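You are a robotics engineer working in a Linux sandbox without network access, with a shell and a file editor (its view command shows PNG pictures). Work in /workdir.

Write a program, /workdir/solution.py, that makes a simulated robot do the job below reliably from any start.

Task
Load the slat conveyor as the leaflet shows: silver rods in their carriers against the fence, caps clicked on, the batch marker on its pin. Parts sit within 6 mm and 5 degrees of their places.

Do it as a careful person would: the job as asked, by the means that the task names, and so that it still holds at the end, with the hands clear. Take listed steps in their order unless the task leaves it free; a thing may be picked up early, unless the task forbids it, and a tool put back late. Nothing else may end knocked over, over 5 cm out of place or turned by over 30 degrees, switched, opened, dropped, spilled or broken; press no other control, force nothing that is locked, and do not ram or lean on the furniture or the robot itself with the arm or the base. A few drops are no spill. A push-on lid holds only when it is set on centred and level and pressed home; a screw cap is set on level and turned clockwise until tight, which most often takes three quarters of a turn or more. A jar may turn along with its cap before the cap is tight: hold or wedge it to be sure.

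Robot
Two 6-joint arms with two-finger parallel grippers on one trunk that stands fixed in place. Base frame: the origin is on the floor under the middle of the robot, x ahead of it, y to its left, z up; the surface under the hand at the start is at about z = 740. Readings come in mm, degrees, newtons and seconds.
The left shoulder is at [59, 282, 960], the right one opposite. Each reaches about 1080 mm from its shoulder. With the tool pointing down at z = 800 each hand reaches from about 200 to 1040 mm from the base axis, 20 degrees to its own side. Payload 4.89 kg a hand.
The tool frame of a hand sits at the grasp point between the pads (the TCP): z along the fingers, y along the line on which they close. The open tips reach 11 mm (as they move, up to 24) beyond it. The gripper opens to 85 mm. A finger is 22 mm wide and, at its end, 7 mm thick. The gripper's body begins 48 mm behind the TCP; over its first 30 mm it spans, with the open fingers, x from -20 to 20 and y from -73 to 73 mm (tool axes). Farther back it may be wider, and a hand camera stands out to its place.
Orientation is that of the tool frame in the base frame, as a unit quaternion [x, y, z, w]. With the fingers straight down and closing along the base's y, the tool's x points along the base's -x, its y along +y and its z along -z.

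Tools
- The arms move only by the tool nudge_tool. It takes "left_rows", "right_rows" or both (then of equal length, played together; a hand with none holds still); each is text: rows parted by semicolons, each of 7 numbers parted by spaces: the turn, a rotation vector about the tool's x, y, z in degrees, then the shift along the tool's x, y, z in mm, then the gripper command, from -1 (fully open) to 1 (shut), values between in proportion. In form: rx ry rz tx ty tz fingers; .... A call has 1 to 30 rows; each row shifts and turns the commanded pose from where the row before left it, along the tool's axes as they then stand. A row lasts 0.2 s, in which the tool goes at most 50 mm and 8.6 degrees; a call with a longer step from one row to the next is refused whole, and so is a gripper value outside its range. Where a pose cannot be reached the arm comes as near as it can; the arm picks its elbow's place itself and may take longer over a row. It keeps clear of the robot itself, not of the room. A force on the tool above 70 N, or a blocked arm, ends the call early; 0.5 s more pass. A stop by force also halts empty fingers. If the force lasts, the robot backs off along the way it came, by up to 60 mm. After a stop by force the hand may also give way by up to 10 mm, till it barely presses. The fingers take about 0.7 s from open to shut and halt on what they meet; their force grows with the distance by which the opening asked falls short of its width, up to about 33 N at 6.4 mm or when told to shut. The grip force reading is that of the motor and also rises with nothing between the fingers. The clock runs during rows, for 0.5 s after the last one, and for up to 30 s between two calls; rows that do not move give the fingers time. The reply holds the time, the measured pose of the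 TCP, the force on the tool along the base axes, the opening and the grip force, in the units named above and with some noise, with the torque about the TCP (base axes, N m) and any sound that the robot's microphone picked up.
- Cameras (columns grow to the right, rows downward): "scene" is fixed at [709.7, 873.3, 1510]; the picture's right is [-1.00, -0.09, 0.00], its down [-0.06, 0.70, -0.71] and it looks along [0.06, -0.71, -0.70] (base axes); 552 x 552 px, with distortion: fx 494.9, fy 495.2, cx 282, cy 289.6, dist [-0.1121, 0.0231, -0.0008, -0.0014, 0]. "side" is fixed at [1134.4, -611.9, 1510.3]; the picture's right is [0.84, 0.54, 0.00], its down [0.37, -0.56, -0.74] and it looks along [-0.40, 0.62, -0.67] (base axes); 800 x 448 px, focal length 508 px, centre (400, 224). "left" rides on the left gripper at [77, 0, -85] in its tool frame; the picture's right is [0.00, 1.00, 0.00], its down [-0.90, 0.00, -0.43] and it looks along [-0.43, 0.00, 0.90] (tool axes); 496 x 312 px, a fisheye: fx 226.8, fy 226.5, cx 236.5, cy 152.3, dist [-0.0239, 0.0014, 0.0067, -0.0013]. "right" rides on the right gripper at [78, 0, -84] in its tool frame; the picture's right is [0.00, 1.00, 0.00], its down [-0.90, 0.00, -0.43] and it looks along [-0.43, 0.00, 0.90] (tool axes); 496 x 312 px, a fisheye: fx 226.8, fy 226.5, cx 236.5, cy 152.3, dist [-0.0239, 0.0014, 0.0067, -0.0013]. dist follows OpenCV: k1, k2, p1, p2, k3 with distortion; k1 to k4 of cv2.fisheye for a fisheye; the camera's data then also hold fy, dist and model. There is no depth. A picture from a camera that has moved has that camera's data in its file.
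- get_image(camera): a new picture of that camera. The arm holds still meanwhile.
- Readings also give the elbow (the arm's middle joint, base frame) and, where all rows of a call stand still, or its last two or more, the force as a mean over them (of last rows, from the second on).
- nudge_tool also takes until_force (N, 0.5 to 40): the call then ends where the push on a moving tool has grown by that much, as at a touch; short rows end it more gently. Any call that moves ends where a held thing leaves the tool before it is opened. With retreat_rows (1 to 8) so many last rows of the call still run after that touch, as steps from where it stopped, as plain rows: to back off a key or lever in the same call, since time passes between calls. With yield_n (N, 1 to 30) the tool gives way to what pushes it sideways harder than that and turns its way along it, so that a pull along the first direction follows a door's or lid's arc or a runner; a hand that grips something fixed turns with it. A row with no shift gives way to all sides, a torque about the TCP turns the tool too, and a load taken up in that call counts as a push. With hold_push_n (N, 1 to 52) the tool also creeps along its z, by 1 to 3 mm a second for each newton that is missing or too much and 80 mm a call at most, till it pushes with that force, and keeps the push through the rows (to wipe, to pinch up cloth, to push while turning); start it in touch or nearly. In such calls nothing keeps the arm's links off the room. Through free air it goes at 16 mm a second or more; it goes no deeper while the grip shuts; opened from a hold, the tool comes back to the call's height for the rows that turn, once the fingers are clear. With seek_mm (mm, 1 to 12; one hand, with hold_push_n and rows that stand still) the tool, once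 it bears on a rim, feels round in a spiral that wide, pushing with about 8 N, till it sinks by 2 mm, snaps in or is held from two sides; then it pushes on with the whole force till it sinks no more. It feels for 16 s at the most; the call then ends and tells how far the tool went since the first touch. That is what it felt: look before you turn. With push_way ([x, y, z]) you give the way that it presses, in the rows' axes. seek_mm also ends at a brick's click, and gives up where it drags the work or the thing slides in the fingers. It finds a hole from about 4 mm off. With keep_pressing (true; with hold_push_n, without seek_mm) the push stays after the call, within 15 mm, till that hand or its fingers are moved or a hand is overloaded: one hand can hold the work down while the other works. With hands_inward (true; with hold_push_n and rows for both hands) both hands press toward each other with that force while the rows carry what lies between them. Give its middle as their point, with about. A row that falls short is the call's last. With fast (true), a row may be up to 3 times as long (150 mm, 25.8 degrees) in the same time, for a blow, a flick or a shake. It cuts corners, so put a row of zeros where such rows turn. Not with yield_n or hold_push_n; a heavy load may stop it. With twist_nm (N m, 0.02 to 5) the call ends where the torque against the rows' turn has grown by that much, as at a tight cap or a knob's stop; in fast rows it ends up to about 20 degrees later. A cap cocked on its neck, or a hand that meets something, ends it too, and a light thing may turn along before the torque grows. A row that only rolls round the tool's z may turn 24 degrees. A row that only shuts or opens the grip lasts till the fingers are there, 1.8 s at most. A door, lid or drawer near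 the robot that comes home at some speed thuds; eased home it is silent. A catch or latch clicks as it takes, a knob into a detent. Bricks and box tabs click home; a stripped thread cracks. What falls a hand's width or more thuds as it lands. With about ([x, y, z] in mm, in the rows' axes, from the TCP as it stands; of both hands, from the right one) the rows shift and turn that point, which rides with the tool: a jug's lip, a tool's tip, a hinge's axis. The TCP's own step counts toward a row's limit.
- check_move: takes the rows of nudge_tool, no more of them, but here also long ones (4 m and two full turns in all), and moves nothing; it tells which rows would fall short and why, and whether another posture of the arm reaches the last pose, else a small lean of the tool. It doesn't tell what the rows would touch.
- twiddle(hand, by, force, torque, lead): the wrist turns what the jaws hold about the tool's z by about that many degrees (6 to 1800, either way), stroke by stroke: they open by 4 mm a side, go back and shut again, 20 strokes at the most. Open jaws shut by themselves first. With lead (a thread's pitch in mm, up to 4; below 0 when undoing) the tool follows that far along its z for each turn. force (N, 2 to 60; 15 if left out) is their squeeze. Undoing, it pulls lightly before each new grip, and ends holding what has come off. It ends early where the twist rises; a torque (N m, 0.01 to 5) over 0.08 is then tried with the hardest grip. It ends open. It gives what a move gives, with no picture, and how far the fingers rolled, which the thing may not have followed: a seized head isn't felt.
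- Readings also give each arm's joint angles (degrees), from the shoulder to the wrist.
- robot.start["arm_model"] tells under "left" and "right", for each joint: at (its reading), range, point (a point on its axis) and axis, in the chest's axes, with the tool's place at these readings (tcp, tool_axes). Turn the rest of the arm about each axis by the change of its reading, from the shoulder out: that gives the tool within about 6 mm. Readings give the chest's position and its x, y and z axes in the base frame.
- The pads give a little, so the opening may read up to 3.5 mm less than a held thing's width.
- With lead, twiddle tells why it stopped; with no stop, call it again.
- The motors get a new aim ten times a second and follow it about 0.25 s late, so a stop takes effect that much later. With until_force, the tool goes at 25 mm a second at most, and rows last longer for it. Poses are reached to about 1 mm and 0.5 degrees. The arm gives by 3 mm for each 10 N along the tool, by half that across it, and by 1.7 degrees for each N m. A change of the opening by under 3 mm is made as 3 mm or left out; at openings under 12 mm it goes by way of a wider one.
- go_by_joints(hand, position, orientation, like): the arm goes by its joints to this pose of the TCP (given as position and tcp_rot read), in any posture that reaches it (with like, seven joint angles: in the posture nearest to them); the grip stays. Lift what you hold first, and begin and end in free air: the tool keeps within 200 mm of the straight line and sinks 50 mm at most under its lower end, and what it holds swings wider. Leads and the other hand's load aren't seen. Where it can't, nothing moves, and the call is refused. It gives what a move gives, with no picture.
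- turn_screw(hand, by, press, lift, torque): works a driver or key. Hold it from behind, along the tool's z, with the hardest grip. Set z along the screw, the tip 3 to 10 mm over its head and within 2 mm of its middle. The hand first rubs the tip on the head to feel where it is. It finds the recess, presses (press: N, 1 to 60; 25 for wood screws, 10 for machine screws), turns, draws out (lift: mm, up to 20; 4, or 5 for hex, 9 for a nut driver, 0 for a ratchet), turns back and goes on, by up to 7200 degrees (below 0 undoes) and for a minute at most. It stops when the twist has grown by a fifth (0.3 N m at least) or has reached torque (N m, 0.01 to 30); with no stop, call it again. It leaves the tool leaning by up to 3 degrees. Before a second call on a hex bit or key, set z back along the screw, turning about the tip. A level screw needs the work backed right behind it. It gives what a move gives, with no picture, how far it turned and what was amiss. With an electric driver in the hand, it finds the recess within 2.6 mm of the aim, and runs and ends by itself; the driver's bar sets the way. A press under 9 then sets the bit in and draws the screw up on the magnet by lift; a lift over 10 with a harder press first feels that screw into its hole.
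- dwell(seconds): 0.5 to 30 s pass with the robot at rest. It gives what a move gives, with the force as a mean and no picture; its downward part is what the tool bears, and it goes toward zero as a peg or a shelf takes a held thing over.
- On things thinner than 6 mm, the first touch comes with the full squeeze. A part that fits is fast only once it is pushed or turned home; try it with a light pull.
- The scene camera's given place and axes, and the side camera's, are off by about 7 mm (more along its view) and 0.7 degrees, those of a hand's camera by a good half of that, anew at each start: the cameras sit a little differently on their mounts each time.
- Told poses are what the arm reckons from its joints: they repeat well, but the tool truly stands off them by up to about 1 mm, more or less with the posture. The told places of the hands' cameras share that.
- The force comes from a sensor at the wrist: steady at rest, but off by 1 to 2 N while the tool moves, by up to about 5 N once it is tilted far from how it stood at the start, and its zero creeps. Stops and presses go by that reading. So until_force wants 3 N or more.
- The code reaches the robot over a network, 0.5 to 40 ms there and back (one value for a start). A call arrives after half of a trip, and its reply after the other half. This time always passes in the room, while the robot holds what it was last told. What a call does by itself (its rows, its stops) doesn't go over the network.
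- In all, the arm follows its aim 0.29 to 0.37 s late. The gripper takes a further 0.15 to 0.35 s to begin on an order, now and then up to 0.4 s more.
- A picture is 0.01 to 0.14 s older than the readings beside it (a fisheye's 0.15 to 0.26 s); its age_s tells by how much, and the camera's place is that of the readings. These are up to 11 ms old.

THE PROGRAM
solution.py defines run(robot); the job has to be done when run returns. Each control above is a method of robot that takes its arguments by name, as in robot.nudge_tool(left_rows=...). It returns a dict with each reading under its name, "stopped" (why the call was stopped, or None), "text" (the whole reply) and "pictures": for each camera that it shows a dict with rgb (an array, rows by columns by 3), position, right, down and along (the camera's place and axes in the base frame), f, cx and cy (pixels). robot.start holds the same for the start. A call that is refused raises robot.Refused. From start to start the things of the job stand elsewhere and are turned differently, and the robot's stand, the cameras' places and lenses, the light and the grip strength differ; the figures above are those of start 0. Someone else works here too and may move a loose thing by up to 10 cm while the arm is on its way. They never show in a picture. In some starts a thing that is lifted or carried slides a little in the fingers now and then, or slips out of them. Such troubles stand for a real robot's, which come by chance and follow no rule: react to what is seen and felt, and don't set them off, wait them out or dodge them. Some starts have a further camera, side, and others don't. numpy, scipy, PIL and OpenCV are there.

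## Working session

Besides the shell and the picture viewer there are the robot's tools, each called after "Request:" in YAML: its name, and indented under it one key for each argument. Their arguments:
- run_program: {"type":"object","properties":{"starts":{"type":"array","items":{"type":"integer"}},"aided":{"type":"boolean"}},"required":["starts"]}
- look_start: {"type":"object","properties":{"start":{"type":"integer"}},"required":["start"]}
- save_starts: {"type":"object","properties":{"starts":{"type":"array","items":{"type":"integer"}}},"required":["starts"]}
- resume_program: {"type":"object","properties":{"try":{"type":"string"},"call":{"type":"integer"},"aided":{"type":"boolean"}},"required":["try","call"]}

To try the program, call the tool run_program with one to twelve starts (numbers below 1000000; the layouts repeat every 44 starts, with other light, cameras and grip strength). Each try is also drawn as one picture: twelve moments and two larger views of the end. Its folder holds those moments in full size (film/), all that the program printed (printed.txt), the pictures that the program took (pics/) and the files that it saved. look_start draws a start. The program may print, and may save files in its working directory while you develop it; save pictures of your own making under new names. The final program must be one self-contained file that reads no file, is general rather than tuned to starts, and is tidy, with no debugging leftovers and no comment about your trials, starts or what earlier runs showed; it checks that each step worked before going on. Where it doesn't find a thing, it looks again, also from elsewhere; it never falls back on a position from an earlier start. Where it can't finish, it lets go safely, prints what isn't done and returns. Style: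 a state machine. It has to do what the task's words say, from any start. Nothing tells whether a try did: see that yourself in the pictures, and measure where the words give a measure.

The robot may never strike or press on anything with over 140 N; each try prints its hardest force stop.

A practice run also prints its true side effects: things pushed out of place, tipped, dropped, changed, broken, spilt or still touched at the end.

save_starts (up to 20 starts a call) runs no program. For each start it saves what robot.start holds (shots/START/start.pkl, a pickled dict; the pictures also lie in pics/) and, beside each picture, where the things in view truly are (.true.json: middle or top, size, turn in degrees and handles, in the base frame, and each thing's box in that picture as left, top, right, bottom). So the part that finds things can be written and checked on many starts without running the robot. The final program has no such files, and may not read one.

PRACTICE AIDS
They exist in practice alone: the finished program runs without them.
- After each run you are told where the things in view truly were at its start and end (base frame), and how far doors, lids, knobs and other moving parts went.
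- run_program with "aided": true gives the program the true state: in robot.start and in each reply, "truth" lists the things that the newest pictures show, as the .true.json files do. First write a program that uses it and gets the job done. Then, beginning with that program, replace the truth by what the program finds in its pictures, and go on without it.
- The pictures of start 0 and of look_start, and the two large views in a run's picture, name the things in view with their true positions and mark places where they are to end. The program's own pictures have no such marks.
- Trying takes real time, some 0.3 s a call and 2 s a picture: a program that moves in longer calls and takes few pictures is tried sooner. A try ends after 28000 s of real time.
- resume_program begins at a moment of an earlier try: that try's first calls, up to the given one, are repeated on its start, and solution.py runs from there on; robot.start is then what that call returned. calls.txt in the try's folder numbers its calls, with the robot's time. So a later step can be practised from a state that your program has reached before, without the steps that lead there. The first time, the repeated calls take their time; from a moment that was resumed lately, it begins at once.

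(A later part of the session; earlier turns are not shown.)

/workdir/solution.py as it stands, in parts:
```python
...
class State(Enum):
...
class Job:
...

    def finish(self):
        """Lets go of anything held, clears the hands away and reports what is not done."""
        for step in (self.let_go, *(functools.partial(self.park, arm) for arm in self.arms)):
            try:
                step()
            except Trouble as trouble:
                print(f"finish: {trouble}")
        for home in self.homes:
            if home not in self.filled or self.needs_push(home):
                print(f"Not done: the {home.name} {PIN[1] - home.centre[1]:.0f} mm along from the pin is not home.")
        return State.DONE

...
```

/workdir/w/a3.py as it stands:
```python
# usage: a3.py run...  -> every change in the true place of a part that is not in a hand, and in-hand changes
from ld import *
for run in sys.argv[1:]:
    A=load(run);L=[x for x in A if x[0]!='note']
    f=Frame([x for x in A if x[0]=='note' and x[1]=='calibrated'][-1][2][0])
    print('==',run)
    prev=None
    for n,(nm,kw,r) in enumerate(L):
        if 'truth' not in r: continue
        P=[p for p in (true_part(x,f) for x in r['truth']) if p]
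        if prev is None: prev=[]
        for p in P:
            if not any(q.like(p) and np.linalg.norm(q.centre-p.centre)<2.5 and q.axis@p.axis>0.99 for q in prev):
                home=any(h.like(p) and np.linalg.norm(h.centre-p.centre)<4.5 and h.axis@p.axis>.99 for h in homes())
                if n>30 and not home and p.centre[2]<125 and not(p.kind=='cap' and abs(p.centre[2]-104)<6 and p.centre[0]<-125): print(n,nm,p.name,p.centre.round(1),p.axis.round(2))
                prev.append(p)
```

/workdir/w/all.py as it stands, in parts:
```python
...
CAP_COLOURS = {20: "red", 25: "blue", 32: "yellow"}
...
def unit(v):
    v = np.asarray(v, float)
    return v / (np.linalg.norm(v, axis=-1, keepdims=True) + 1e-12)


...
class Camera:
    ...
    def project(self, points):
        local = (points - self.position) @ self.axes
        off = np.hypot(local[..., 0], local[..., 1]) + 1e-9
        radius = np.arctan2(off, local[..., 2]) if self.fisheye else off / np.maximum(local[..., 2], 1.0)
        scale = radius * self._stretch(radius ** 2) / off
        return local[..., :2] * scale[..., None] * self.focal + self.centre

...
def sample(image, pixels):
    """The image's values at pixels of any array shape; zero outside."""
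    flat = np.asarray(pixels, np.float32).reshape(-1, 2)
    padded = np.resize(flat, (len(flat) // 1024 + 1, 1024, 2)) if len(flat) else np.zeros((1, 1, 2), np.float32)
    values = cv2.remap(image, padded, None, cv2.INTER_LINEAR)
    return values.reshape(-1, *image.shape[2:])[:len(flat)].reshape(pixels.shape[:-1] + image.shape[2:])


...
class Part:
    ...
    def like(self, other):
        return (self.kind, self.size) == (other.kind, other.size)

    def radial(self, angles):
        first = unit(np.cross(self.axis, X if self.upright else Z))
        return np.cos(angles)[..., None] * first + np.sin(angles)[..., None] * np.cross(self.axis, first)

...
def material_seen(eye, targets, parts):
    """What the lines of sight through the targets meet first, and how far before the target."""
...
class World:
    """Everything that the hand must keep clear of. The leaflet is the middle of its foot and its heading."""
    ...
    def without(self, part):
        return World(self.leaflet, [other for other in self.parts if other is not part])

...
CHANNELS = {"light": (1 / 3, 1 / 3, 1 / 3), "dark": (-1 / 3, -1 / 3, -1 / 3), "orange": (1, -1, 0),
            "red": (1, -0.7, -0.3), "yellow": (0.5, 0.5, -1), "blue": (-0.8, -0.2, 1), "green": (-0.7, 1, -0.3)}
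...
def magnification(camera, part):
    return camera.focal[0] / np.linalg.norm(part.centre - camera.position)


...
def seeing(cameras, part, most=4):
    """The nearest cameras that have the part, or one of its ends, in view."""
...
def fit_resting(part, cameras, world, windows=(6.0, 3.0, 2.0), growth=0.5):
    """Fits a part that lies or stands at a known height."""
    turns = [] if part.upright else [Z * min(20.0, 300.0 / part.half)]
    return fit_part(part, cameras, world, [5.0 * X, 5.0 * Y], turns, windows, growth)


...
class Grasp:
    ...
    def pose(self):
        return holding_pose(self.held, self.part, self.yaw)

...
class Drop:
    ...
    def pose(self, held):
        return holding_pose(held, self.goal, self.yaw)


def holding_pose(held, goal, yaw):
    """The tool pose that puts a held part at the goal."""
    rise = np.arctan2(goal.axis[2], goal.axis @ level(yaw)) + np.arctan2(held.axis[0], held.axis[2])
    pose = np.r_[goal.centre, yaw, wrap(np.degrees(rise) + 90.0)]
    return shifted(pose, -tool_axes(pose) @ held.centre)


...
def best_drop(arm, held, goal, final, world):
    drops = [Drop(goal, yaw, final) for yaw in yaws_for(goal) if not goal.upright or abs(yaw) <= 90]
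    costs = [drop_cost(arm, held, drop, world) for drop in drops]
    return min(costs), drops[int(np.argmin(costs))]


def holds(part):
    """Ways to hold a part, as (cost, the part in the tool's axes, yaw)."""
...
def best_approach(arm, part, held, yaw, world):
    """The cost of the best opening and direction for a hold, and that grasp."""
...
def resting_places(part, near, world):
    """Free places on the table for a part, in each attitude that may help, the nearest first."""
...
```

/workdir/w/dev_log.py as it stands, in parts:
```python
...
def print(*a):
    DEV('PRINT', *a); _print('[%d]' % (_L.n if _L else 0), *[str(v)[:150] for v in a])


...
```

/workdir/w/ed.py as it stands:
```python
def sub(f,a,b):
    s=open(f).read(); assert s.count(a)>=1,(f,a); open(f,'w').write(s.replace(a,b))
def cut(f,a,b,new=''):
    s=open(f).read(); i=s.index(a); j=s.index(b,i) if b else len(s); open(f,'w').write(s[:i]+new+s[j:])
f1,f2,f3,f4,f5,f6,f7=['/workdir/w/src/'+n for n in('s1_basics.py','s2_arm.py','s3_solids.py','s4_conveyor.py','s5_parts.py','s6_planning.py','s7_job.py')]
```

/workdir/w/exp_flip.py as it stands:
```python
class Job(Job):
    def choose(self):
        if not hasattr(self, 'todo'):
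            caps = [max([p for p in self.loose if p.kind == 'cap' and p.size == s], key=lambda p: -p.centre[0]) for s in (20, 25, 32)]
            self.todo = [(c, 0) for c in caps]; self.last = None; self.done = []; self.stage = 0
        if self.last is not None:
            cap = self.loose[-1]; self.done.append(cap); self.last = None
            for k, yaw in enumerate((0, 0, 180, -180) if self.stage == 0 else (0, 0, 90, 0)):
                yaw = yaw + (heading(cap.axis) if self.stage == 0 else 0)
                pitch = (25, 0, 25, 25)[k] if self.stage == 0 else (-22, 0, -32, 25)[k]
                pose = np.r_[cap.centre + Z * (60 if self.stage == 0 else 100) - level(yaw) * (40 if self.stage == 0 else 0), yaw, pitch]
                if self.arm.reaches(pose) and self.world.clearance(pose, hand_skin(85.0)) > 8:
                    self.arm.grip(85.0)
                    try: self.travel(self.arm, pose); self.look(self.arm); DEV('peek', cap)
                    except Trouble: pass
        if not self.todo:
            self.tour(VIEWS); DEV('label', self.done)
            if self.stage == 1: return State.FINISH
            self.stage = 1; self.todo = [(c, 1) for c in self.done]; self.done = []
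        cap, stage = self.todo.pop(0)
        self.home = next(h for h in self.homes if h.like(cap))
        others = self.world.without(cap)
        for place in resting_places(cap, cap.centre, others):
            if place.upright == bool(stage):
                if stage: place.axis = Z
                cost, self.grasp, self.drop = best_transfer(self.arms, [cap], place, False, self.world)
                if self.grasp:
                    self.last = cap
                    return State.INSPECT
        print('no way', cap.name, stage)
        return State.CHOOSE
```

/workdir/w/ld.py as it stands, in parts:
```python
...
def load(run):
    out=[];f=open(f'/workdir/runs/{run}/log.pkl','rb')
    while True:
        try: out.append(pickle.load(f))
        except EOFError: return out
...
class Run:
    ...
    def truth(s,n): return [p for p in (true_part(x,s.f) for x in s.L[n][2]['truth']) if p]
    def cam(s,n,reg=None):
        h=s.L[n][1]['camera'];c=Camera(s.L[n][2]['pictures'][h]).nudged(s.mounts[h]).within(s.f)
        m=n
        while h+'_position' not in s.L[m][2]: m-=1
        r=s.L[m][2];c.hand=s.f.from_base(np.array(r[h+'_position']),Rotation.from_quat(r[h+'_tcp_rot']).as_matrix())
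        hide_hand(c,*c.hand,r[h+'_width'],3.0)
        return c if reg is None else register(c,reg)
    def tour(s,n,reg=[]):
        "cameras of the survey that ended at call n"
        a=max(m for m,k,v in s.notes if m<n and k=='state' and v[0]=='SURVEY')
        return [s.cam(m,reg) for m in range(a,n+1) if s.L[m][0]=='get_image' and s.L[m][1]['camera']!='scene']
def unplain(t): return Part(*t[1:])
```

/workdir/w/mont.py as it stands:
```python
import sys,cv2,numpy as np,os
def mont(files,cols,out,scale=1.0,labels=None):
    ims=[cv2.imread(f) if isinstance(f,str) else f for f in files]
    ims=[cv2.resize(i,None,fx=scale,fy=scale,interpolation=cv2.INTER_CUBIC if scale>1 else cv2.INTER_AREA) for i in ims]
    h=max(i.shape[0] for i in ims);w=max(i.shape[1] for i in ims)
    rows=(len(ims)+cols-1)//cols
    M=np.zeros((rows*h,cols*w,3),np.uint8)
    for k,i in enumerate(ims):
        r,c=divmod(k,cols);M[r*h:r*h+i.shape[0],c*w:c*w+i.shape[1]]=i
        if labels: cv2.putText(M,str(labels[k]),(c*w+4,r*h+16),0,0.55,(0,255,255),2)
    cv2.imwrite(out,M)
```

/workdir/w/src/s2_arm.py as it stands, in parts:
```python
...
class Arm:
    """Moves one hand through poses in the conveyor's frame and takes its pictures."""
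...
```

Request:
run_program:
  starts: [44,46,50,57]
  aided: true

```text
start 44: the program ran to its end; ended at 286 s after 157 calls; force stops 0; side effects: none; picture: runs/012_start44/film.png
truly, at the start (base frame, mm): medium silver rod middle [720.0, -284.0, 752.0], turned -95.0 degrees; thin silver rod middle [711.0, 522.0, 750.0], turned -80.0 degrees; thick silver rod middle [736.0, 360.0, 756.0], turned 94.0 degrees; thin silver rod middle [788.0, -225.0, 750.0], turned 95.0 degrees; medium silver rod middle [754.0, 423.0, 752.0], turned -97.0 degrees; thick silver rod middle [764.0, -344.0, 756.0], turned 95.0 degrees; thin silver rod middle [715.0, 302.0, 750.0], turned -95.0 degrees; batch marker middle [889.0, 360.0, 771.0], turned -72.0 degrees; blue rod cap middle [734.0, 196.0, 749.0], turned 105.0 degrees; red rod cap middle [770.0, 3.0, 749.0], turned -161.0 degrees; yellow rod cap middle [684.0, -165.0, 749.0], turned 45.0 degrees; red rod cap middle [664.0, 209.0, 749.0], turned -9.0 degrees; blue rod cap middle [753.0, -133.0, 749.0], turned -115.0 degrees; yellow rod cap middle [715.0, 125.0, 749.0], turned 29.0 degrees; red rod cap middle [668.0, -36.0, 749.0], turned 85.0 degrees
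truly, at the end (base frame, mm): medium silver rod middle [720.0, -284.0, 752.0], turned -95.0 degrees; thin silver rod middle [711.0, 522.0, 750.0], turned -80.0 degrees; thick silver rod middle [736.0, 360.0, 756.0], turned 94.0 degrees; thin silver rod middle [788.0, -225.0, 750.0], turned 95.0 degrees; medium silver rod middle [754.0, 423.0, 752.0], turned -97.0 degrees; thick silver rod middle [764.0, -344.0, 756.0], turned 95.0 degrees; thin silver rod middle [715.0, 302.0, 750.0], turned -95.0 degrees; batch marker middle [889.0, 360.0, 771.0], turned -72.0 degrees; blue rod cap middle [717.0, 221.0, 754.0], turned 90.0 degrees; red rod cap middle [770.0, 3.0, 749.0], turned -161.0 degrees; yellow rod cap middle [642.0, -154.0, 757.0], turned 90.0 degrees; red rod cap middle [642.0, 200.0, 751.0], turned -90.0 degrees; blue rod cap middle [753.0, -133.0, 749.0], turned -115.0 degrees; yellow rod cap middle [715.0, 125.0, 749.0], turned 29.0 degrees; red rod cap middle [668.0, -36.0, 749.0], turned 85.0 degrees
[129] no way red cap 1
[129] no way blue cap 1
[129] no way yellow cap 1
[157] Not done: the 25 mm rod 58 mm along from the pin is not home.
[157] Not done: the 20 mm rod 116 mm along from the pin is not home.
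[157] Not done: the 32 mm rod 174 mm along from the pin is not home.
[157] Not done: the 20 mm rod 232 mm along from the pin is not home.
[157] Not done: the 25 mm rod 290 mm along from the pin is not home.
[157] Not done: the 32 mm rod 348 mm along from the pin is not home.
[157] Not done: the 20 mm rod 406 mm along from the pin is not home.
[157] Not done: the marker 0 mm along from the pin is not home.
[157] Not done: the blue cap 58 mm along from the pin is not home.
[157] Not done: the red cap 116 mm along from the pin is not home.
[157] Not done: the yellow cap 174 mm along from the pin is not home.
[157] Not done: the red cap 232 mm along from the pin is not home.
[157] Not done: the blue cap 290 mm along from the pin is not home.
[157] Not done: the yellow cap 348 mm along from the pin is not home.
[157] Not done: the red cap 406 mm along from the pin is not home.

start 46: the program ran to its end; ended at 166 s after 76 calls; force stops 0; side effects: none; picture: runs/012_start46/film.png
truly, at the start (base frame, mm): medium silver rod middle [771.0, -229.0, 752.0], turned -92.0 degrees; thin silver rod middle [711.0, 571.0, 750.0], turned -84.0 degrees; thick silver rod middle [784.0, 400.0, 756.0], turned 95.0 degrees; thin silver rod middle [755.0, -149.0, 750.0], turned 105.0 degrees; medium silver rod middle [767.0, 472.0, 752.0], turned -82.0 degrees; thick silver rod middle [770.0, -290.0, 756.0], turned 86.0 degrees; thin silver rod middle [723.0, 334.0, 750.0], turned -93.0 degrees; batch marker middle [925.0, 433.0, 771.0], turned 152.0 degrees; blue rod cap middle [612.0, 267.0, 749.0], turned 64.0 degrees; red rod cap middle [704.0, 6.0, 749.0], turned -136.0 degrees; yellow rod cap middle [792.0, 36.0, 749.0], turned 30.0 degrees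; red rod cap middle [785.0, 219.0, 749.0], turned 100.0 degrees; blue rod cap middle [723.0, -64.0, 749.0], turned 46.0 degrees; yellow rod cap middle [725.0, 240.0, 749.0], turned 87.0 degrees; red rod cap middle [705.0, 108.0, 749.0], turned -1.0 degrees
truly, at the end (base frame, mm): medium silver rod middle [771.0, -229.0, 752.0], turned -92.0 degrees; thin silver rod middle [711.0, 571.0, 750.0], turned -84.0 degrees; thick silver rod middle [784.0, 400.0, 756.0], turned 95.0 degrees; thin silver rod middle [755.0, -149.0, 750.0], turned 105.0 degrees; medium silver rod middle [767.0, 472.0, 752.0], turned -82.0 degrees; thick silver rod middle [770.0, -290.0, 756.0], turned 86.0 degrees; thin silver rod middle [723.0, 334.0, 750.0], turned -93.0 degrees; batch marker middle [925.0, 433.0, 771.0], turned 152.0 degrees; blue rod cap middle [612.0, 267.0, 749.0], turned 64.0 degrees; red rod cap middle [641.0, -23.0, 749.0], turned -110.0 degrees; yellow rod cap middle [792.0, 36.0, 749.0], turned 30.0 degrees; red rod cap middle [785.0, 219.0, 749.0], turned 100.0 degrees; blue rod cap middle [723.0, -64.0, 749.0], turned 46.0 degrees; yellow rod cap middle [725.0, 240.0, 749.0], turned 87.0 degrees; red rod cap middle [705.0, 108.0, 749.0], turned -1.0 degrees
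[35] grasp: the red cap is no longer where it was
Traceback (most recent call last):
  File "solution.py", line 1898, in run
    job.run()
    ~~~~~~~^^
  File "solution.py", line 1379, in run
    state = handlers[state]()
  File "solution.py", line 1579, in inspect
    self.sight(grasp)
    ~~~~~~~~~~^^^^^^^
  File "solution.py", line 1595, in sight
    self.loose[self.loose.index(part)] = grasp.part = seen
               ~~~~~~~~~~~~~~~~^^^^^^
ValueError: Part(kind='cap', size=25, centre=array([-297. ,  167.2,    9. ]), axis=array([ 0.,  0., -1.]), evidence=0.0) is not in list

start 50: the program ran to its end; ended at 282 s after 158 calls; force stops 0; side effects: none; picture: runs/012_start50/film.png
truly, at the start (base frame, mm): medium silver rod middle [812.0, -337.0, 752.0], turned -97.0 degrees; thin silver rod middle [739.0, 476.0, 750.0], turned -121.0 degrees; thick silver rod middle [754.0, 320.0, 756.0], turned 94.0 degrees; thin silver rod middle [705.0, -256.0, 750.0], turned 94.0 degrees; medium silver rod middle [724.0, 384.0, 752.0], turned -87.0 degrees; thick silver rod middle [804.0, -410.0, 756.0], turned 85.0 degrees; thin silver rod middle [757.0, 227.0, 750.0], turned -111.0 degrees; batch marker middle [1038.0, 316.0, 771.0], turned -18.0 degrees; blue rod cap middle [735.0, 148.0, 749.0], turned -169.0 degrees; red rod cap middle [653.0, -193.0, 749.0], turned -154.0 degrees; yellow rod cap middle [744.0, -182.0, 749.0], turned 160.0 degrees; red rod cap middle [623.0, 179.0, 749.0], turned 110.0 degrees; blue rod cap middle [691.0, -61.0, 749.0], turned -51.0 degrees; yellow rod cap middle [765.0, 17.0, 749.0], turned -164.0 degrees; red rod cap middle [710.0, 95.0, 749.0], turned -123.0 degrees
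truly, at the end (base frame, mm): medium silver rod middle [812.0, -337.0, 752.0], turned -97.0 degrees; thin silver rod middle [739.0, 476.0, 750.0], turned -121.0 degrees; thick silver rod middle [754.0, 320.0, 756.0], turned 94.0 degrees; thin silver rod middle [705.0, -256.0, 750.0], turned 94.0 degrees; medium silver rod middle [724.0, 384.0, 752.0], turned -87.0 degrees; thick silver rod middle [804.0, -410.0, 756.0], turned 85.0 degrees; thin silver rod middle [757.0, 227.0, 750.0], turned -111.0 degrees; batch marker middle [1038.0, 316.0, 771.0], turned -18.0 degrees; blue rod cap middle [735.0, 148.0, 749.0], turned -169.0 degrees; red rod cap middle [653.0, -193.0, 749.0], turned -154.0 degrees; yellow rod cap middle [718.0, -124.0, 757.0], turned -90.0 degrees; red rod cap middle [642.0, 174.0, 751.0], turned 90.0 degrees; blue rod cap middle [693.0, -50.0, 753.0], turned -90.0 degrees; yellow rod cap middle [765.0, 17.0, 749.0], turned -164.0 degrees; red rod cap middle [710.0, 95.0, 749.0], turned -123.0 degrees
[130] no way red cap 1
[130] no way blue cap 1
[130] no way yellow cap 1
[158] Not done: the 25 mm rod 58 mm along from the pin is not home.
[158] Not done: the 20 mm rod 116 mm along from the pin is not home.
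[158] Not done: the 32 mm rod 174 mm along from the pin is not home.
[158] Not done: the 20 mm rod 232 mm along from the pin is not home.
[158] Not done: the 25 mm rod 290 mm along from the pin is not home.
[158] Not done: the 32 mm rod 348 mm along from the pin is not home.
[158] Not done: the 20 mm rod 406 mm along from the pin is not home.
[158] Not done: the marker 0 mm along from the pin is not home.
[158] Not done: the blue cap 58 mm along from the pin is not home.
[158] Not done: the red cap 116 mm along from the pin is not home.
[158] Not done: the yellow cap 174 mm along from the pin is not home.
[158] Not done: the red cap 232 mm along from the pin is not home.
[158] Not done: the blue cap 290 mm along from the pin is not home.
[158] Not done: the yellow cap 348 mm along from the pin is not home.
[158] Not done: the red cap 406 mm along from the pin is not home.

start 57: the program ran to its end; ended at 279 s after 160 calls; force stops 0; side effects: none; picture: runs/012_start57/film.png
truly, at the start (base frame, mm): medium silver rod middle [839.0, -418.0, 752.0], turned -115.0 degrees; thin silver rod middle [747.0, 423.0, 750.0], turned -102.0 degrees; thick silver rod middle [721.0, 260.0, 756.0], turned 85.0 degrees; thin silver rod middle [775.0, -312.0, 750.0], turned 74.0 degrees; medium silver rod middle [711.0, 328.0, 752.0], turned -83.0 degrees; thick silver rod middle [815.0, -535.0, 756.0], turned 80.0 degrees; thin silver rod middle [698.0, 206.0, 750.0], turned -86.0 degrees; batch marker middle [895.0, 348.0, 771.0], turned -25.0 degrees; blue rod cap middle [767.0, 116.0, 749.0], turned 106.0 degrees; red rod cap middle [677.0, -176.0, 749.0], turned 32.0 degrees; yellow rod cap middle [791.0, -101.0, 749.0], turned 153.0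 degrees; red rod cap middle [634.0, 94.0, 749.0], turned -154.0 degrees; blue rod cap middle [645.0, -254.0, 749.0], turned -174.0 degrees; yellow rod cap middle [644.0, -12.0, 749.0], turned 73.0 degrees; red rod cap middle [612.0, -73.0, 749.0], turned -35.0 degrees
truly, at the end (base frame, mm): medium silver rod middle [839.0, -418.0, 752.0], turned -115.0 degrees; thin silver rod middle [747.0, 423.0, 750.0], turned -102.0 degrees; thick silver rod middle [721.0, 260.0, 756.0], turned 85.0 degrees; thin silver rod middle [775.0, -312.0, 750.0], turned 74.0 degrees; medium silver rod middle [711.0, 328.0, 752.0], turned -83.0 degrees; thick silver rod middle [815.0, -535.0, 756.0], turned 80.0 degrees; thin silver rod middle [698.0, 206.0, 750.0], turned -86.0 degrees; batch marker middle [895.0, 348.0, 771.0], turned -25.0 degrees; blue rod cap middle [767.0, 116.0, 749.0], turned 106.0 degrees; red rod cap middle [677.0, -176.0, 749.0], turned 32.0 degrees; yellow rod cap middle [791.0, -101.0, 749.0], turned 153.0 degrees; red rod cap middle [634.0, 94.0, 749.0], turned -154.0 degrees; blue rod cap middle [643.0, -350.0, 753.0], turned -90.0 degrees; yellow rod cap middle [643.0, -6.0, 757.0], turned 90.0 degrees; red rod cap middle [643.0, -99.0, 751.0], turned -89.0 degrees
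[132] no way red cap 1
[132] no way blue cap 1
[132] no way yellow cap 1
[160] Not done: the 25 mm rod 58 mm along from the pin is not home.
[160] Not done: the 20 mm rod 116 mm along from the pin is not home.
[160] Not done: the 32 mm rod 174 mm along from the pin is not home.
[160] Not done: the 20 mm rod 232 mm along from the pin is not home.
[160] Not done: the 25 mm rod 290 mm along from the pin is not home.
[160] Not done: the 32 mm rod 348 mm along from the pin is not home.
[160] Not done: the 20 mm rod 406 mm along from the pin is not home.
[160] Not done: the marker 0 mm along from the pin is not home.
[160] Not done: the blue cap 58 mm along from the pin is not home.
[160] Not done: the red cap 116 mm along from the pin is not home.
[160] Not done: the yellow cap 174 mm along from the pin is not home.
[160] Not done: the red cap 232 mm along from the pin is not home.
[160] Not done: the blue cap 290 mm along from the pin is not home.
[160] Not done: the yellow cap 348 mm along from the pin is not home.
[160] Not done: the red cap 406 mm along from the pin is not home.
```

```bash
cd /workdir/w; cat > a7.py <<'E'
from ld import *
ims=[];lab=[]
for run in sys.argv[1:]:
    R=Run(run)
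    for n,k,v in R.notes:
        if k=='peek':
            cap=unplain(v[0]);c=R.cam(n);t=min([p for p in R.truth(n) if p.like(cap)],key=lambda p:np.linalg.norm(p.centre-cap.centre))
            uv=c.project(t.centre);im=cv2.getRectSubPix(c.rgb,(76,76),tuple(map(float,uv)))[:,:,::-1]
            ims.append(cv2.resize(im,None,fx=2,fy=2,interpolation=cv2.INTER_CUBIC));lab.append('%d %.1f %d'%(n,unit(c.position-cap.centre)@cap.axis,np.linalg.norm(t.centre-cap.centre)))
mont(ims,10,'m1.png',1,lab)
R=Run(sys.argv[1]);caps=[unplain(p) for p in [v for n,k,v in R.notes if k=='label'][0][0]]
class Rb: start=R.L[0][2]
arms=[Arm(Rb,h,R.f) for h in('left','right')]
for cap in caps:
    W=World(R.leaflet,caps);pl=[p for p in resting_places(cap,cap.centre,W.without(cap)) if p.upright][0];pl.axis=Z
    for cost,held,yaw in holds(cap):
        for a in arms[:1]:
            d=best_drop(a,held,pl,False,W.without(cap))
            if d[1].pose(held)[4]<60 and d[1].pose(held)[4]>-60: print(cap.name,yaw,holding_pose(held,cap,yaw),d[1].pose(held),'%.1f'%d[0],best_approach(a,cap,held,yaw,W)[0])
E
python3 a7.py 012_start44 012_start50 012_start57
```

```text
red cap 0.0 [-253.81  150.     28.91    0.    -32.  ] [-265.    167.91   20.19  -90.     58.  ] inf 0.0
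red cap 0.0 [-249.    150.     27.57    0.    -44.  ] [-265.    166.57   25.    -90.     46.  ] inf 0.0
red cap -180.0 [-250.62  150.     28.14 -180.     40.  ] [-265.    132.86   23.38  -90.    -50.  ] inf inf
red cap 180.0 [-250.62  150.     28.14  180.     40.  ] [-265.    132.86   23.38  -90.    -50.  ] inf inf
blue cap 0.0 [-179.82  175.     29.8     0.    -32.  ] [-190.    191.3    19.18  -90.     58.  ] inf 0.0
blue cap 0.0 [-176.61  175.     27.36    0.    -44.  ] [-190.    188.86   22.39  -90.     46.  ] inf 3.173924520604077
blue cap -180.0 [-177.65  175.     28.22 -180.     40.  ] [-190.    160.28   21.35  -90.    -50.  ] inf inf
blue cap 180.0 [-177.65  175.     28.22  180.     40.  ] [-190.    160.28   21.35  -90.    -50.  ] inf inf
yellow cap 0.0 [-255.13 -200.     32.79    0.    -32.  ] [-265.   -184.21   18.87  -90.     58.  ] inf inf
yellow cap 0.0 [-252.06 -200.     30.4     0.    -44.  ] [-265.   -186.6    21.94  -90.     46.  ] inf inf
yellow cap -180.0 [-253.03 -200.     31.27 -180.     40.  ] [-265.   -214.27   20.97  -90.    -50.  ] inf inf
yellow cap 180.0 [-253.03 -200.     31.27  180.     40.  ] [-265.   -214.27   20.97  -90.    -50.  ] inf inf
```

View /workdir/w/m1.png

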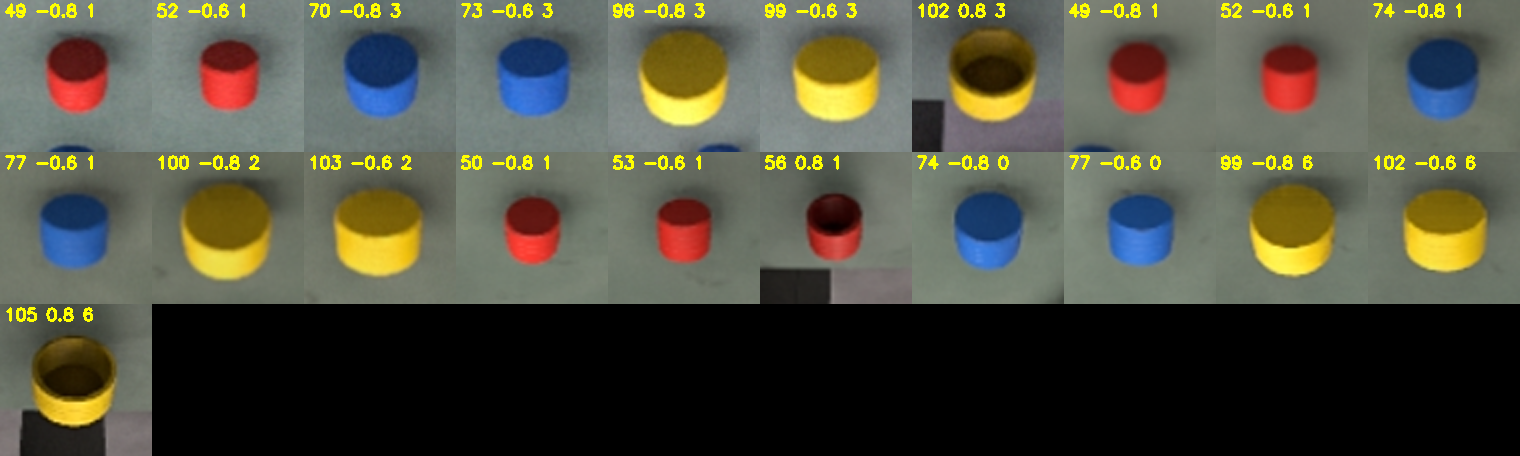

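```bash
cd /workdir/w; python3 - <<'E'
from ed import *
f='/workdir/w/exp_flip.py'
sub(f,"if stage: place.axis = Z","if stage: place.axis = Z; place.centre = place.centre + 4 * Z")
sub(f,"cap = self.loose[-1]; self.done","cap = self.loose[-1]; cap.centre[2] = cap.drop; self.done")
sub(f,"        cap, stage = self.todo.pop(0)\n","        cap, stage = self.todo.pop(0)\n        cap = min([p for p in self.loose if p.like(cap)], key=lambda p: np.linalg.norm(p.centre - cap.centre))\n")
sub(f,"enumerate((0, 0, 180, -180) if","enumerate((180, 150, -180, -150) if")
sub(f,"(25, 0, 25, 25)[k]","(25, 10, 25, 10)[k]")
sub(f,"    def choose(self):","    def finish(self):\n        return State.DONE\n\n    def choose(self):")
E
cat src/s*.py exp_flip.py dev_log.py > ../solution.py; python3 -m py_compile ../solution.py
```

```text
(no output)
```

Request:
run_program:
  starts: [88,94,103]
  aided: true

```text
start 88: the program ran to its end; ended at 445 s after 235 calls; force stops 0; side effects: none; picture: runs/013_start88/film.png
truly, at the start (base frame, mm): medium silver rod middle [720.0, -284.0, 752.0], turned -95.0 degrees; thin silver rod middle [711.0, 522.0, 750.0], turned -80.0 degrees; thick silver rod middle [736.0, 360.0, 756.0], turned 94.0 degrees; thin silver rod middle [788.0, -225.0, 750.0], turned 95.0 degrees; medium silver rod middle [754.0, 423.0, 752.0], turned -97.0 degrees; thick silver rod middle [764.0, -344.0, 756.0], turned 95.0 degrees; thin silver rod middle [715.0, 302.0, 750.0], turned -95.0 degrees; batch marker middle [889.0, 360.0, 771.0], turned -72.0 degrees; blue rod cap middle [734.0, 196.0, 749.0], turned 105.0 degrees; red rod cap middle [770.0, 3.0, 749.0], turned -161.0 degrees; yellow rod cap middle [684.0, -165.0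, 749.0], turned 45.0 degrees; red rod cap middle [664.0, 209.0, 749.0], turned -9.0 degrees; blue rod cap middle [753.0, -133.0, 749.0], turned -115.0 degrees; yellow rod cap middle [715.0, 125.0, 749.0], turned 29.0 degrees; red rod cap middle [668.0, -36.0, 749.0], turned 85.0 degrees
truly, at the end (base frame, mm): medium silver rod middle [720.0, -284.0, 752.0], turned -95.0 degrees; thin silver rod middle [711.0, 522.0, 750.0], turned -80.0 degrees; thick silver rod middle [736.0, 360.0, 756.0], turned 94.0 degrees; thin silver rod middle [788.0, -225.0, 750.0], turned 95.0 degrees; medium silver rod middle [754.0, 423.0, 752.0], turned -97.0 degrees; thick silver rod middle [764.0, -344.0, 756.0], turned 95.0 degrees; thin silver rod middle [715.0, 302.0, 750.0], turned -95.0 degrees; batch marker middle [889.0, 360.0, 771.0], turned -72.0 degrees; blue rod cap middle [639.0, 202.0, 749.0], turned 39.0 degrees; red rod cap middle [770.0, 3.0, 749.0], turned -161.0 degrees; yellow rod cap middle [642.0, -151.0, 749.0], turned 122.0 degrees; red rod cap middle [741.0, 235.0, 749.0], turned -12.0 degrees; blue rod cap middle [753.0, -133.0, 749.0], turned -115.0 degrees; yellow rod cap middle [715.0, 125.0, 749.0], turned 29.0 degrees; red rod cap middle [668.0, -36.0, 749.0], turned 85.0 degrees; leaflet middle [1137.0, 159.0, 873.0], turned -104.0 degrees
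[35] grasp: the red cap is no longer where it was
[150] no way yellow cap 1

start 94: the program ran to its end; ended at 356 s after 187 calls; force stops 0; side effects: none; picture: runs/013_start94/film.png
truly, at the start (base frame, mm): medium silver rod middle [812.0, -337.0, 752.0], turned -97.0 degrees; thin silver rod middle [739.0, 476.0, 750.0], turned -121.0 degrees; thick silver rod middle [754.0, 320.0, 756.0], turned 94.0 degrees; thin silver rod middle [705.0, -256.0, 750.0], turned 94.0 degrees; medium silver rod middle [724.0, 384.0, 752.0], turned -87.0 degrees; thick silver rod middle [804.0, -410.0, 756.0], turned 85.0 degrees; thin silver rod middle [757.0, 227.0, 750.0], turned -111.0 degrees; batch marker middle [1038.0, 316.0, 771.0], turned -18.0 degrees; blue rod cap middle [735.0, 148.0, 749.0], turned -169.0 degrees; red rod cap middle [653.0, -193.0, 749.0], turned -154.0 degrees; yellow rod cap middle [744.0, -182.0, 749.0], turned 160.0 degrees; red rod cap middle [623.0, 179.0, 749.0], turned 110.0 degrees; blue rod cap middle [691.0, -61.0, 749.0], turned -51.0 degrees; yellow rod cap middle [765.0, 17.0, 749.0], turned -164.0 degrees; red rod cap middle [710.0, 95.0, 749.0], turned -123.0 degrees
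truly, at the end (base frame, mm): 
[160] no way blue cap 1
[160] no way yellow cap 1

start 103: the program ran to its end; ended at 408 s after 226 calls; force stops 0; side effects: none; picture: runs/013_start103/film.png
truly, at the start (base frame, mm): medium silver rod middle [745.0, -338.0, 752.0], turned -88.0 degrees; thin silver rod middle [855.0, 510.0, 750.0], turned -103.0 degrees; thick silver rod middle [745.0, 308.0, 756.0], turned 85.0 degrees; thin silver rod middle [758.0, -285.0, 750.0], turned 85.0 degrees; medium silver rod middle [757.0, 383.0, 752.0], turned -87.0 degrees; thick silver rod middle [831.0, -444.0, 756.0], turned 125.0 degrees; thin silver rod middle [720.0, 231.0, 750.0], turned -90.0 degrees; batch marker middle [1066.0, 314.0, 771.0], turned -133.0 degrees; blue rod cap middle [752.0, 82.0, 749.0], turned -4.0 degrees; red rod cap middle [674.0, -124.0, 749.0], turned -32.0 degrees; yellow rod cap middle [727.0, -85.0, 749.0], turned 162.0 degrees; red rod cap middle [674.0, 75.0, 749.0], turned -38.0 degrees; blue rod cap middle [646.0, -174.0, 749.0], turned 152.0 degrees; yellow rod cap middle [765.0, 15.0, 749.0], turned -7.0 degrees; red rod cap middle [643.0, 122.0, 749.0], turned -145.0 degrees
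truly, at the end (base frame, mm): 
[199] no way yellow cap 1
```

```bash
cd /workdir/w; sed -i '/^R=Run(sys.argv\[1\]);caps/,$d' a7.py; python3 a7.py 013_start88 013_start94 013_start103
```

```text
Traceback (most recent call last):
  File "/workdir/w/a7.py", line 7, in <module>
    cap=unplain(v[0]);c=R.cam(n);t=min([p for p in R.truth(n) if p.like(cap)],key=lambda p:np.linalg.norm(p.centre-cap.centre))
                                   ~~~^^^^^^^^^^^^^^^^^^^^^^^^^^^^^^^^^^^^^^^^^^^^^^^^^^^^^^^^^^^^^^^^^^^^^^^^^^^^^^^^^^^^^^^^^
ValueError: min() iterable argument is empty
```

View /workdir/w/m1.png

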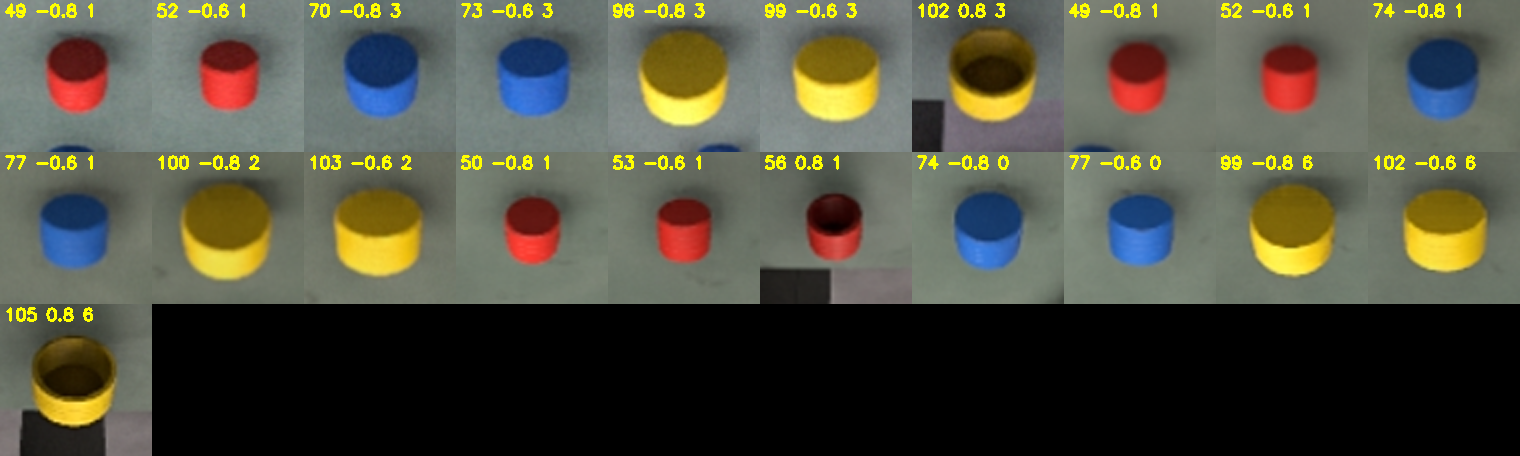

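```bash
cd /workdir/w; sed -i 's/if p.like(cap)\],key/if p.like(cap)] or [cap],key/' a7.py; python3 a7.py 013_start88 013_start94 013_start103; python3 a3.py 013_start88 | grep yellow
```

```text
103 nudge_tool yellow cap [-224.2 -214.4   97.8] [-0. -0. -1.]
104 nudge_tool yellow cap [-265.2 -200.4   60.8] [-1.   -0.02 -0.  ]
106 nudge_tool yellow cap [-267.2 -200.4   30.8] [-1.   -0.03  0.02]
111 nudge_tool yellow cap [-266.2 -200.4   16.8] [-1.   -0.03  0.02]
112 nudge_tool yellow cap [-266.2 -197.4   16.8] [-1.  0. -0.]
191 nudge_tool yellow cap [-265.2 -200.4   57.8] [-0. -0.  1.]
193 nudge_tool yellow cap [-265.2 -200.4   25.8] [-0.01 -0.01  1.  ]
194 nudge_tool yellow cap [-265.2 -200.4   10.8] [-0.01 -0.01  1.  ]
```

View /workdir/w/m1.png

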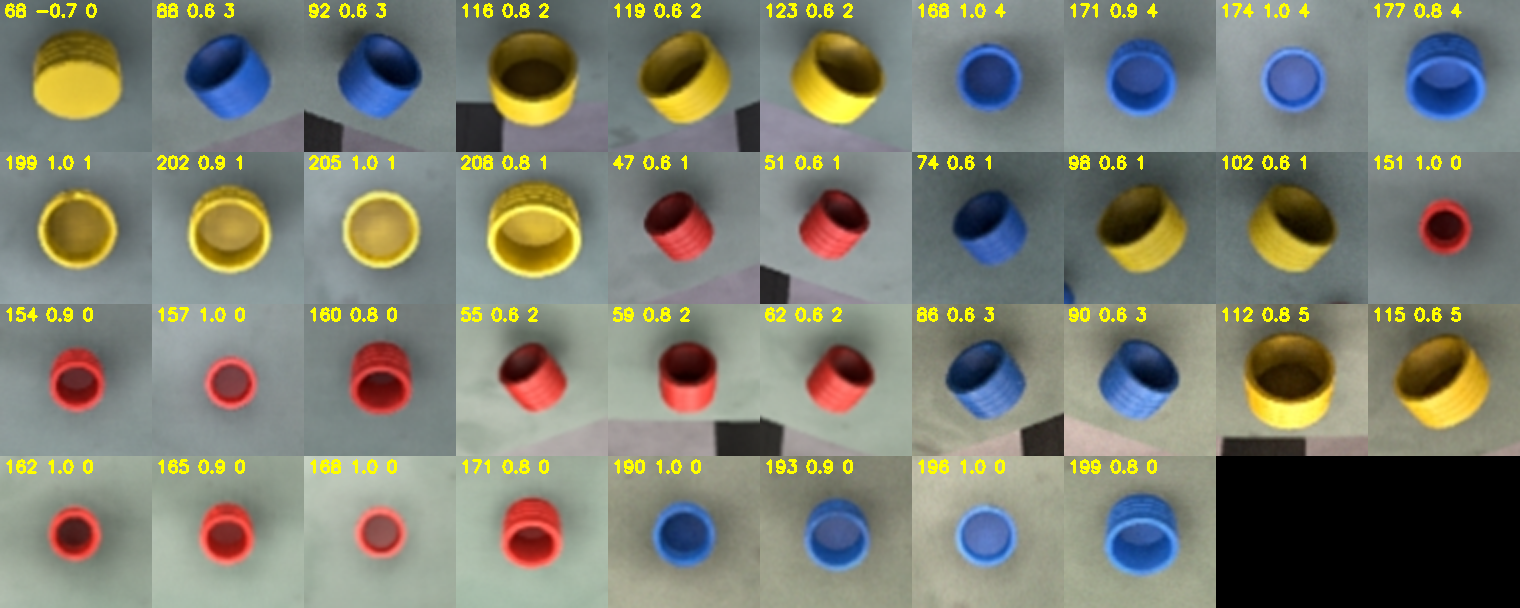

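```bash
cd /workdir/w; cat > m1.py <<'E'
from ld import *
D=[]
def add(run,cap,cams,W,tag):
    fit=fit_resting(cap,cams,W)
    if fit.quality<0.6: print('bad fit',run,cap.name,tag,fit.quality,fit.count);return
    for c in cams:
        s=np.sign((c.position-cap.centre)@cap.axis);face=fit.part.centre+s*cap.half*fit.part.axis
        facing=abs(unit(c.position-face)@fit.part.axis)
        if facing<0.4: continue
        ring=fit.part.radial(np.arange(24)*np.pi/12);pts=face+np.linspace(0.1,1,19)[:,None,None]*cap.radius*ring
        uv=c.project(pts)
        if sample(c.usable,uv).min()<.99 or material_seen(c.position,pts[15,::4],W.parts)[1].max()>0: continue
        D.append((s>0,cap.upright,cap.size,facing,magnification(c,cap),sample(c.rgb.astype(np.float32),uv),run,tag))
for run in sorted(glob.glob('/workdir/runs/01[23]_*')):
    run=os.path.basename(run);R=Run(run)
    for n,k,v in R.notes:
        if k in('peek','label'):
            for cap in ([unplain(v[0])] if k=='peek' else [unplain(p) for p in v[0]]):
                T=[p for m in range(n-(0 if k=='peek' else 25),n+1) for p in R.truth(m) if p.like(cap)]
                if not T: continue
                t=min(T,key=lambda p:np.linalg.norm(p.centre-cap.centre))
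                if np.linalg.norm(t.centre-cap.centre)>30 or t.upright!=cap.upright: continue
                cap.centre=np.r_[t.centre[:2],cap.drop]
                cams=[R.cam(n)] if k=='peek' else seeing([R.cam(m,[]) for m in range(n-26,n+1) if R.L[m][0]=='get_image'],cap)
                add(run,cap,cams,World(R.leaflet),(k,n))
for run in sorted(glob.glob('/workdir/runs/011_*')):
    run=os.path.basename(run);R=Run(run)
    n,k,v=[x for x in R.notes if x[1]=='stock'][0];cams=R.tour(n);P=[unplain(p) for p in v[2]]
    for cap in P:
        if cap.kind=='cap': add(run,cap,seeing(cams,cap),World(R.leaflet,[p for p in P if p is not cap]),('s',n))
    for n,k,v in R.notes:
        if k=='inspect' and v[0][1]=='cap' and v[0][4][2]<-.9 and v[1][2]>.6: add(run,unplain(v[1][1]),[R.cam(n)],World(R.leaflet),('i',n))
pickle.dump(D,open('mouth.pkl','wb'));print(len(D))
E
python3 m1.py; cat > m2.py <<'E'
from ld import *
D=pickle.load(open('mouth.pkl','rb'))
def feat(d,mode,ro,ri,hi,lo):
    rgb=d[5];col=CAP_COLOURS[d[2]]
    v=rgb.max(-1) if mode=='max' else rgb@np.array(CHANNELS[col]) if mode=='col' else rgb.max(-1)-0.5*rgb.min(-1)
    r=np.linspace(.1,1,19)
    return np.log((np.percentile(v[r<=ro+1e-6],hi)+10)/(max(np.percentile(v[r<=ri+1e-6],lo),0)+10))
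for mode in('max','col','mix'):
  for ro,ri,hi,lo in((.9,.7,92,15),(.85,.65,92,15),(.9,.6,88,25)):
    F=np.array([(d[0],d[1],d[3],d[4],feat(d,mode,ro,ri,hi,lo)) for d in D])
    print(mode,ro,ri,hi,lo,end=': ')
    for near in (1,0):
        m=(F[:,3]*F[:,2]>0.8)==near
        for op in (0,1):
            for up in (1,0):
                x=F[m&(F[:,0]==op)&(F[:,1]==up),4]
                print('%s%s%s(%d) %s'%('FN'[near],'CO'[op],'LU'[up],len(x),np.percentile(x,[0,10] if op else [95,100]) if len(x) else ''),end=' ')
    print()
E
python3 m2.py
```

```text
576
max 0.9 0.7 92 15: NCU(203) [0.18 0.28] NCL(9) [0.23 0.24] NOU(8) [0.2  0.21] NOL(6) [0.63 0.69] FCU(305) [0.06 0.1 ] FCL(9) [0.31 0.33] FOU(8) [0.33 0.34] FOL(28) [0.25 0.3 ] 
max 0.85 0.65 92 15: NCU(203) [0.17 0.27] NCL(9) [0.16 0.16] NOU(8) [0.14 0.16] NOL(6) [0.59 0.66] FCU(305) [0.04 0.09] FCL(9) [0.23 0.26] FOU(8) [0.26 0.28] FOL(28) [0.21 0.28] 
max 0.9 0.6 88 25: NCU(203) [0.14 0.23] NCL(9) [0.11 0.12] NOU(8) [0.12 0.12] NOL(6) [0.4  0.48] FCU(305) [0.02 0.05] FCL(9) [0.16 0.18] FOU(8) [0.24 0.26] FOL(28) [0.16 0.24] 
col 0.9 0.7 92 15: NCU(203) [0.15 0.27] NCL(9) [0.27 0.29] NOU(8) [0.37 0.38] NOL(6) [0.43 0.49] FCU(305) [0.11 0.39] FCL(9) [0.32 0.33] FOU(8) [0.12 0.15] FOL(28) [0.26 0.3 ] 
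col 0.85 0.65 92 15: NCU(203) [0.15 0.26] NCL(9) [0.2 0.2] NOU(8) [0.38 0.39] NOL(6) [0.38 0.45] FCU(305) [0.1  0.31] FCL(9) [0.25 0.27] FOU(8) [0.12 0.15] FOL(28) [0.24 0.29] 
col 0.9 0.6 88 25: NCU(203) [0.11 0.21] NCL(9) [0.14 0.14] NOU(8) [0.29 0.3 ] NOL(6) [0.22 0.29] FCU(305) [0.06 0.27] FCL(9) [0.18 0.2 ] FOU(8) [0.1  0.13] FOL(28) [0.18 0.22] 
mix 0.9 0.7 92 15: NCU(203) [0.12 0.2 ] NCL(9) [0.25 0.25] NOU(8) [0.26 0.26] NOL(6) [0.55 0.6 ] FCU(305) [0.07 0.16] FCL(9) [0.31 0.33] FOU(8) [0.19 0.22] FOL(28) [0.19 0.28] 
mix 0.85 0.65 92 15: NCU(203) [0.11 0.2 ] NCL(9) [0.18 0.18] NOU(8) [0.21 0.21] NOL(6) [0.5  0.57] FCU(305) [0.06 0.13] FCL(9) [0.24 0.26] FOU(8) [0.17 0.21] FOL(28) [0.16 0.25] 
mix 0.9 0.6 88 25: NCU(203) [0.09 0.18] NCL(9) [0.12 0.12] NOU(8) [0.16 0.19] NOL(6) [0.31 0.4 ] FCU(305) [0.03 0.08] FCL(9) [0.17 0.19] FOU(8) [0.13 0.19] FOL(28) [0.14 0.2 ] 
```

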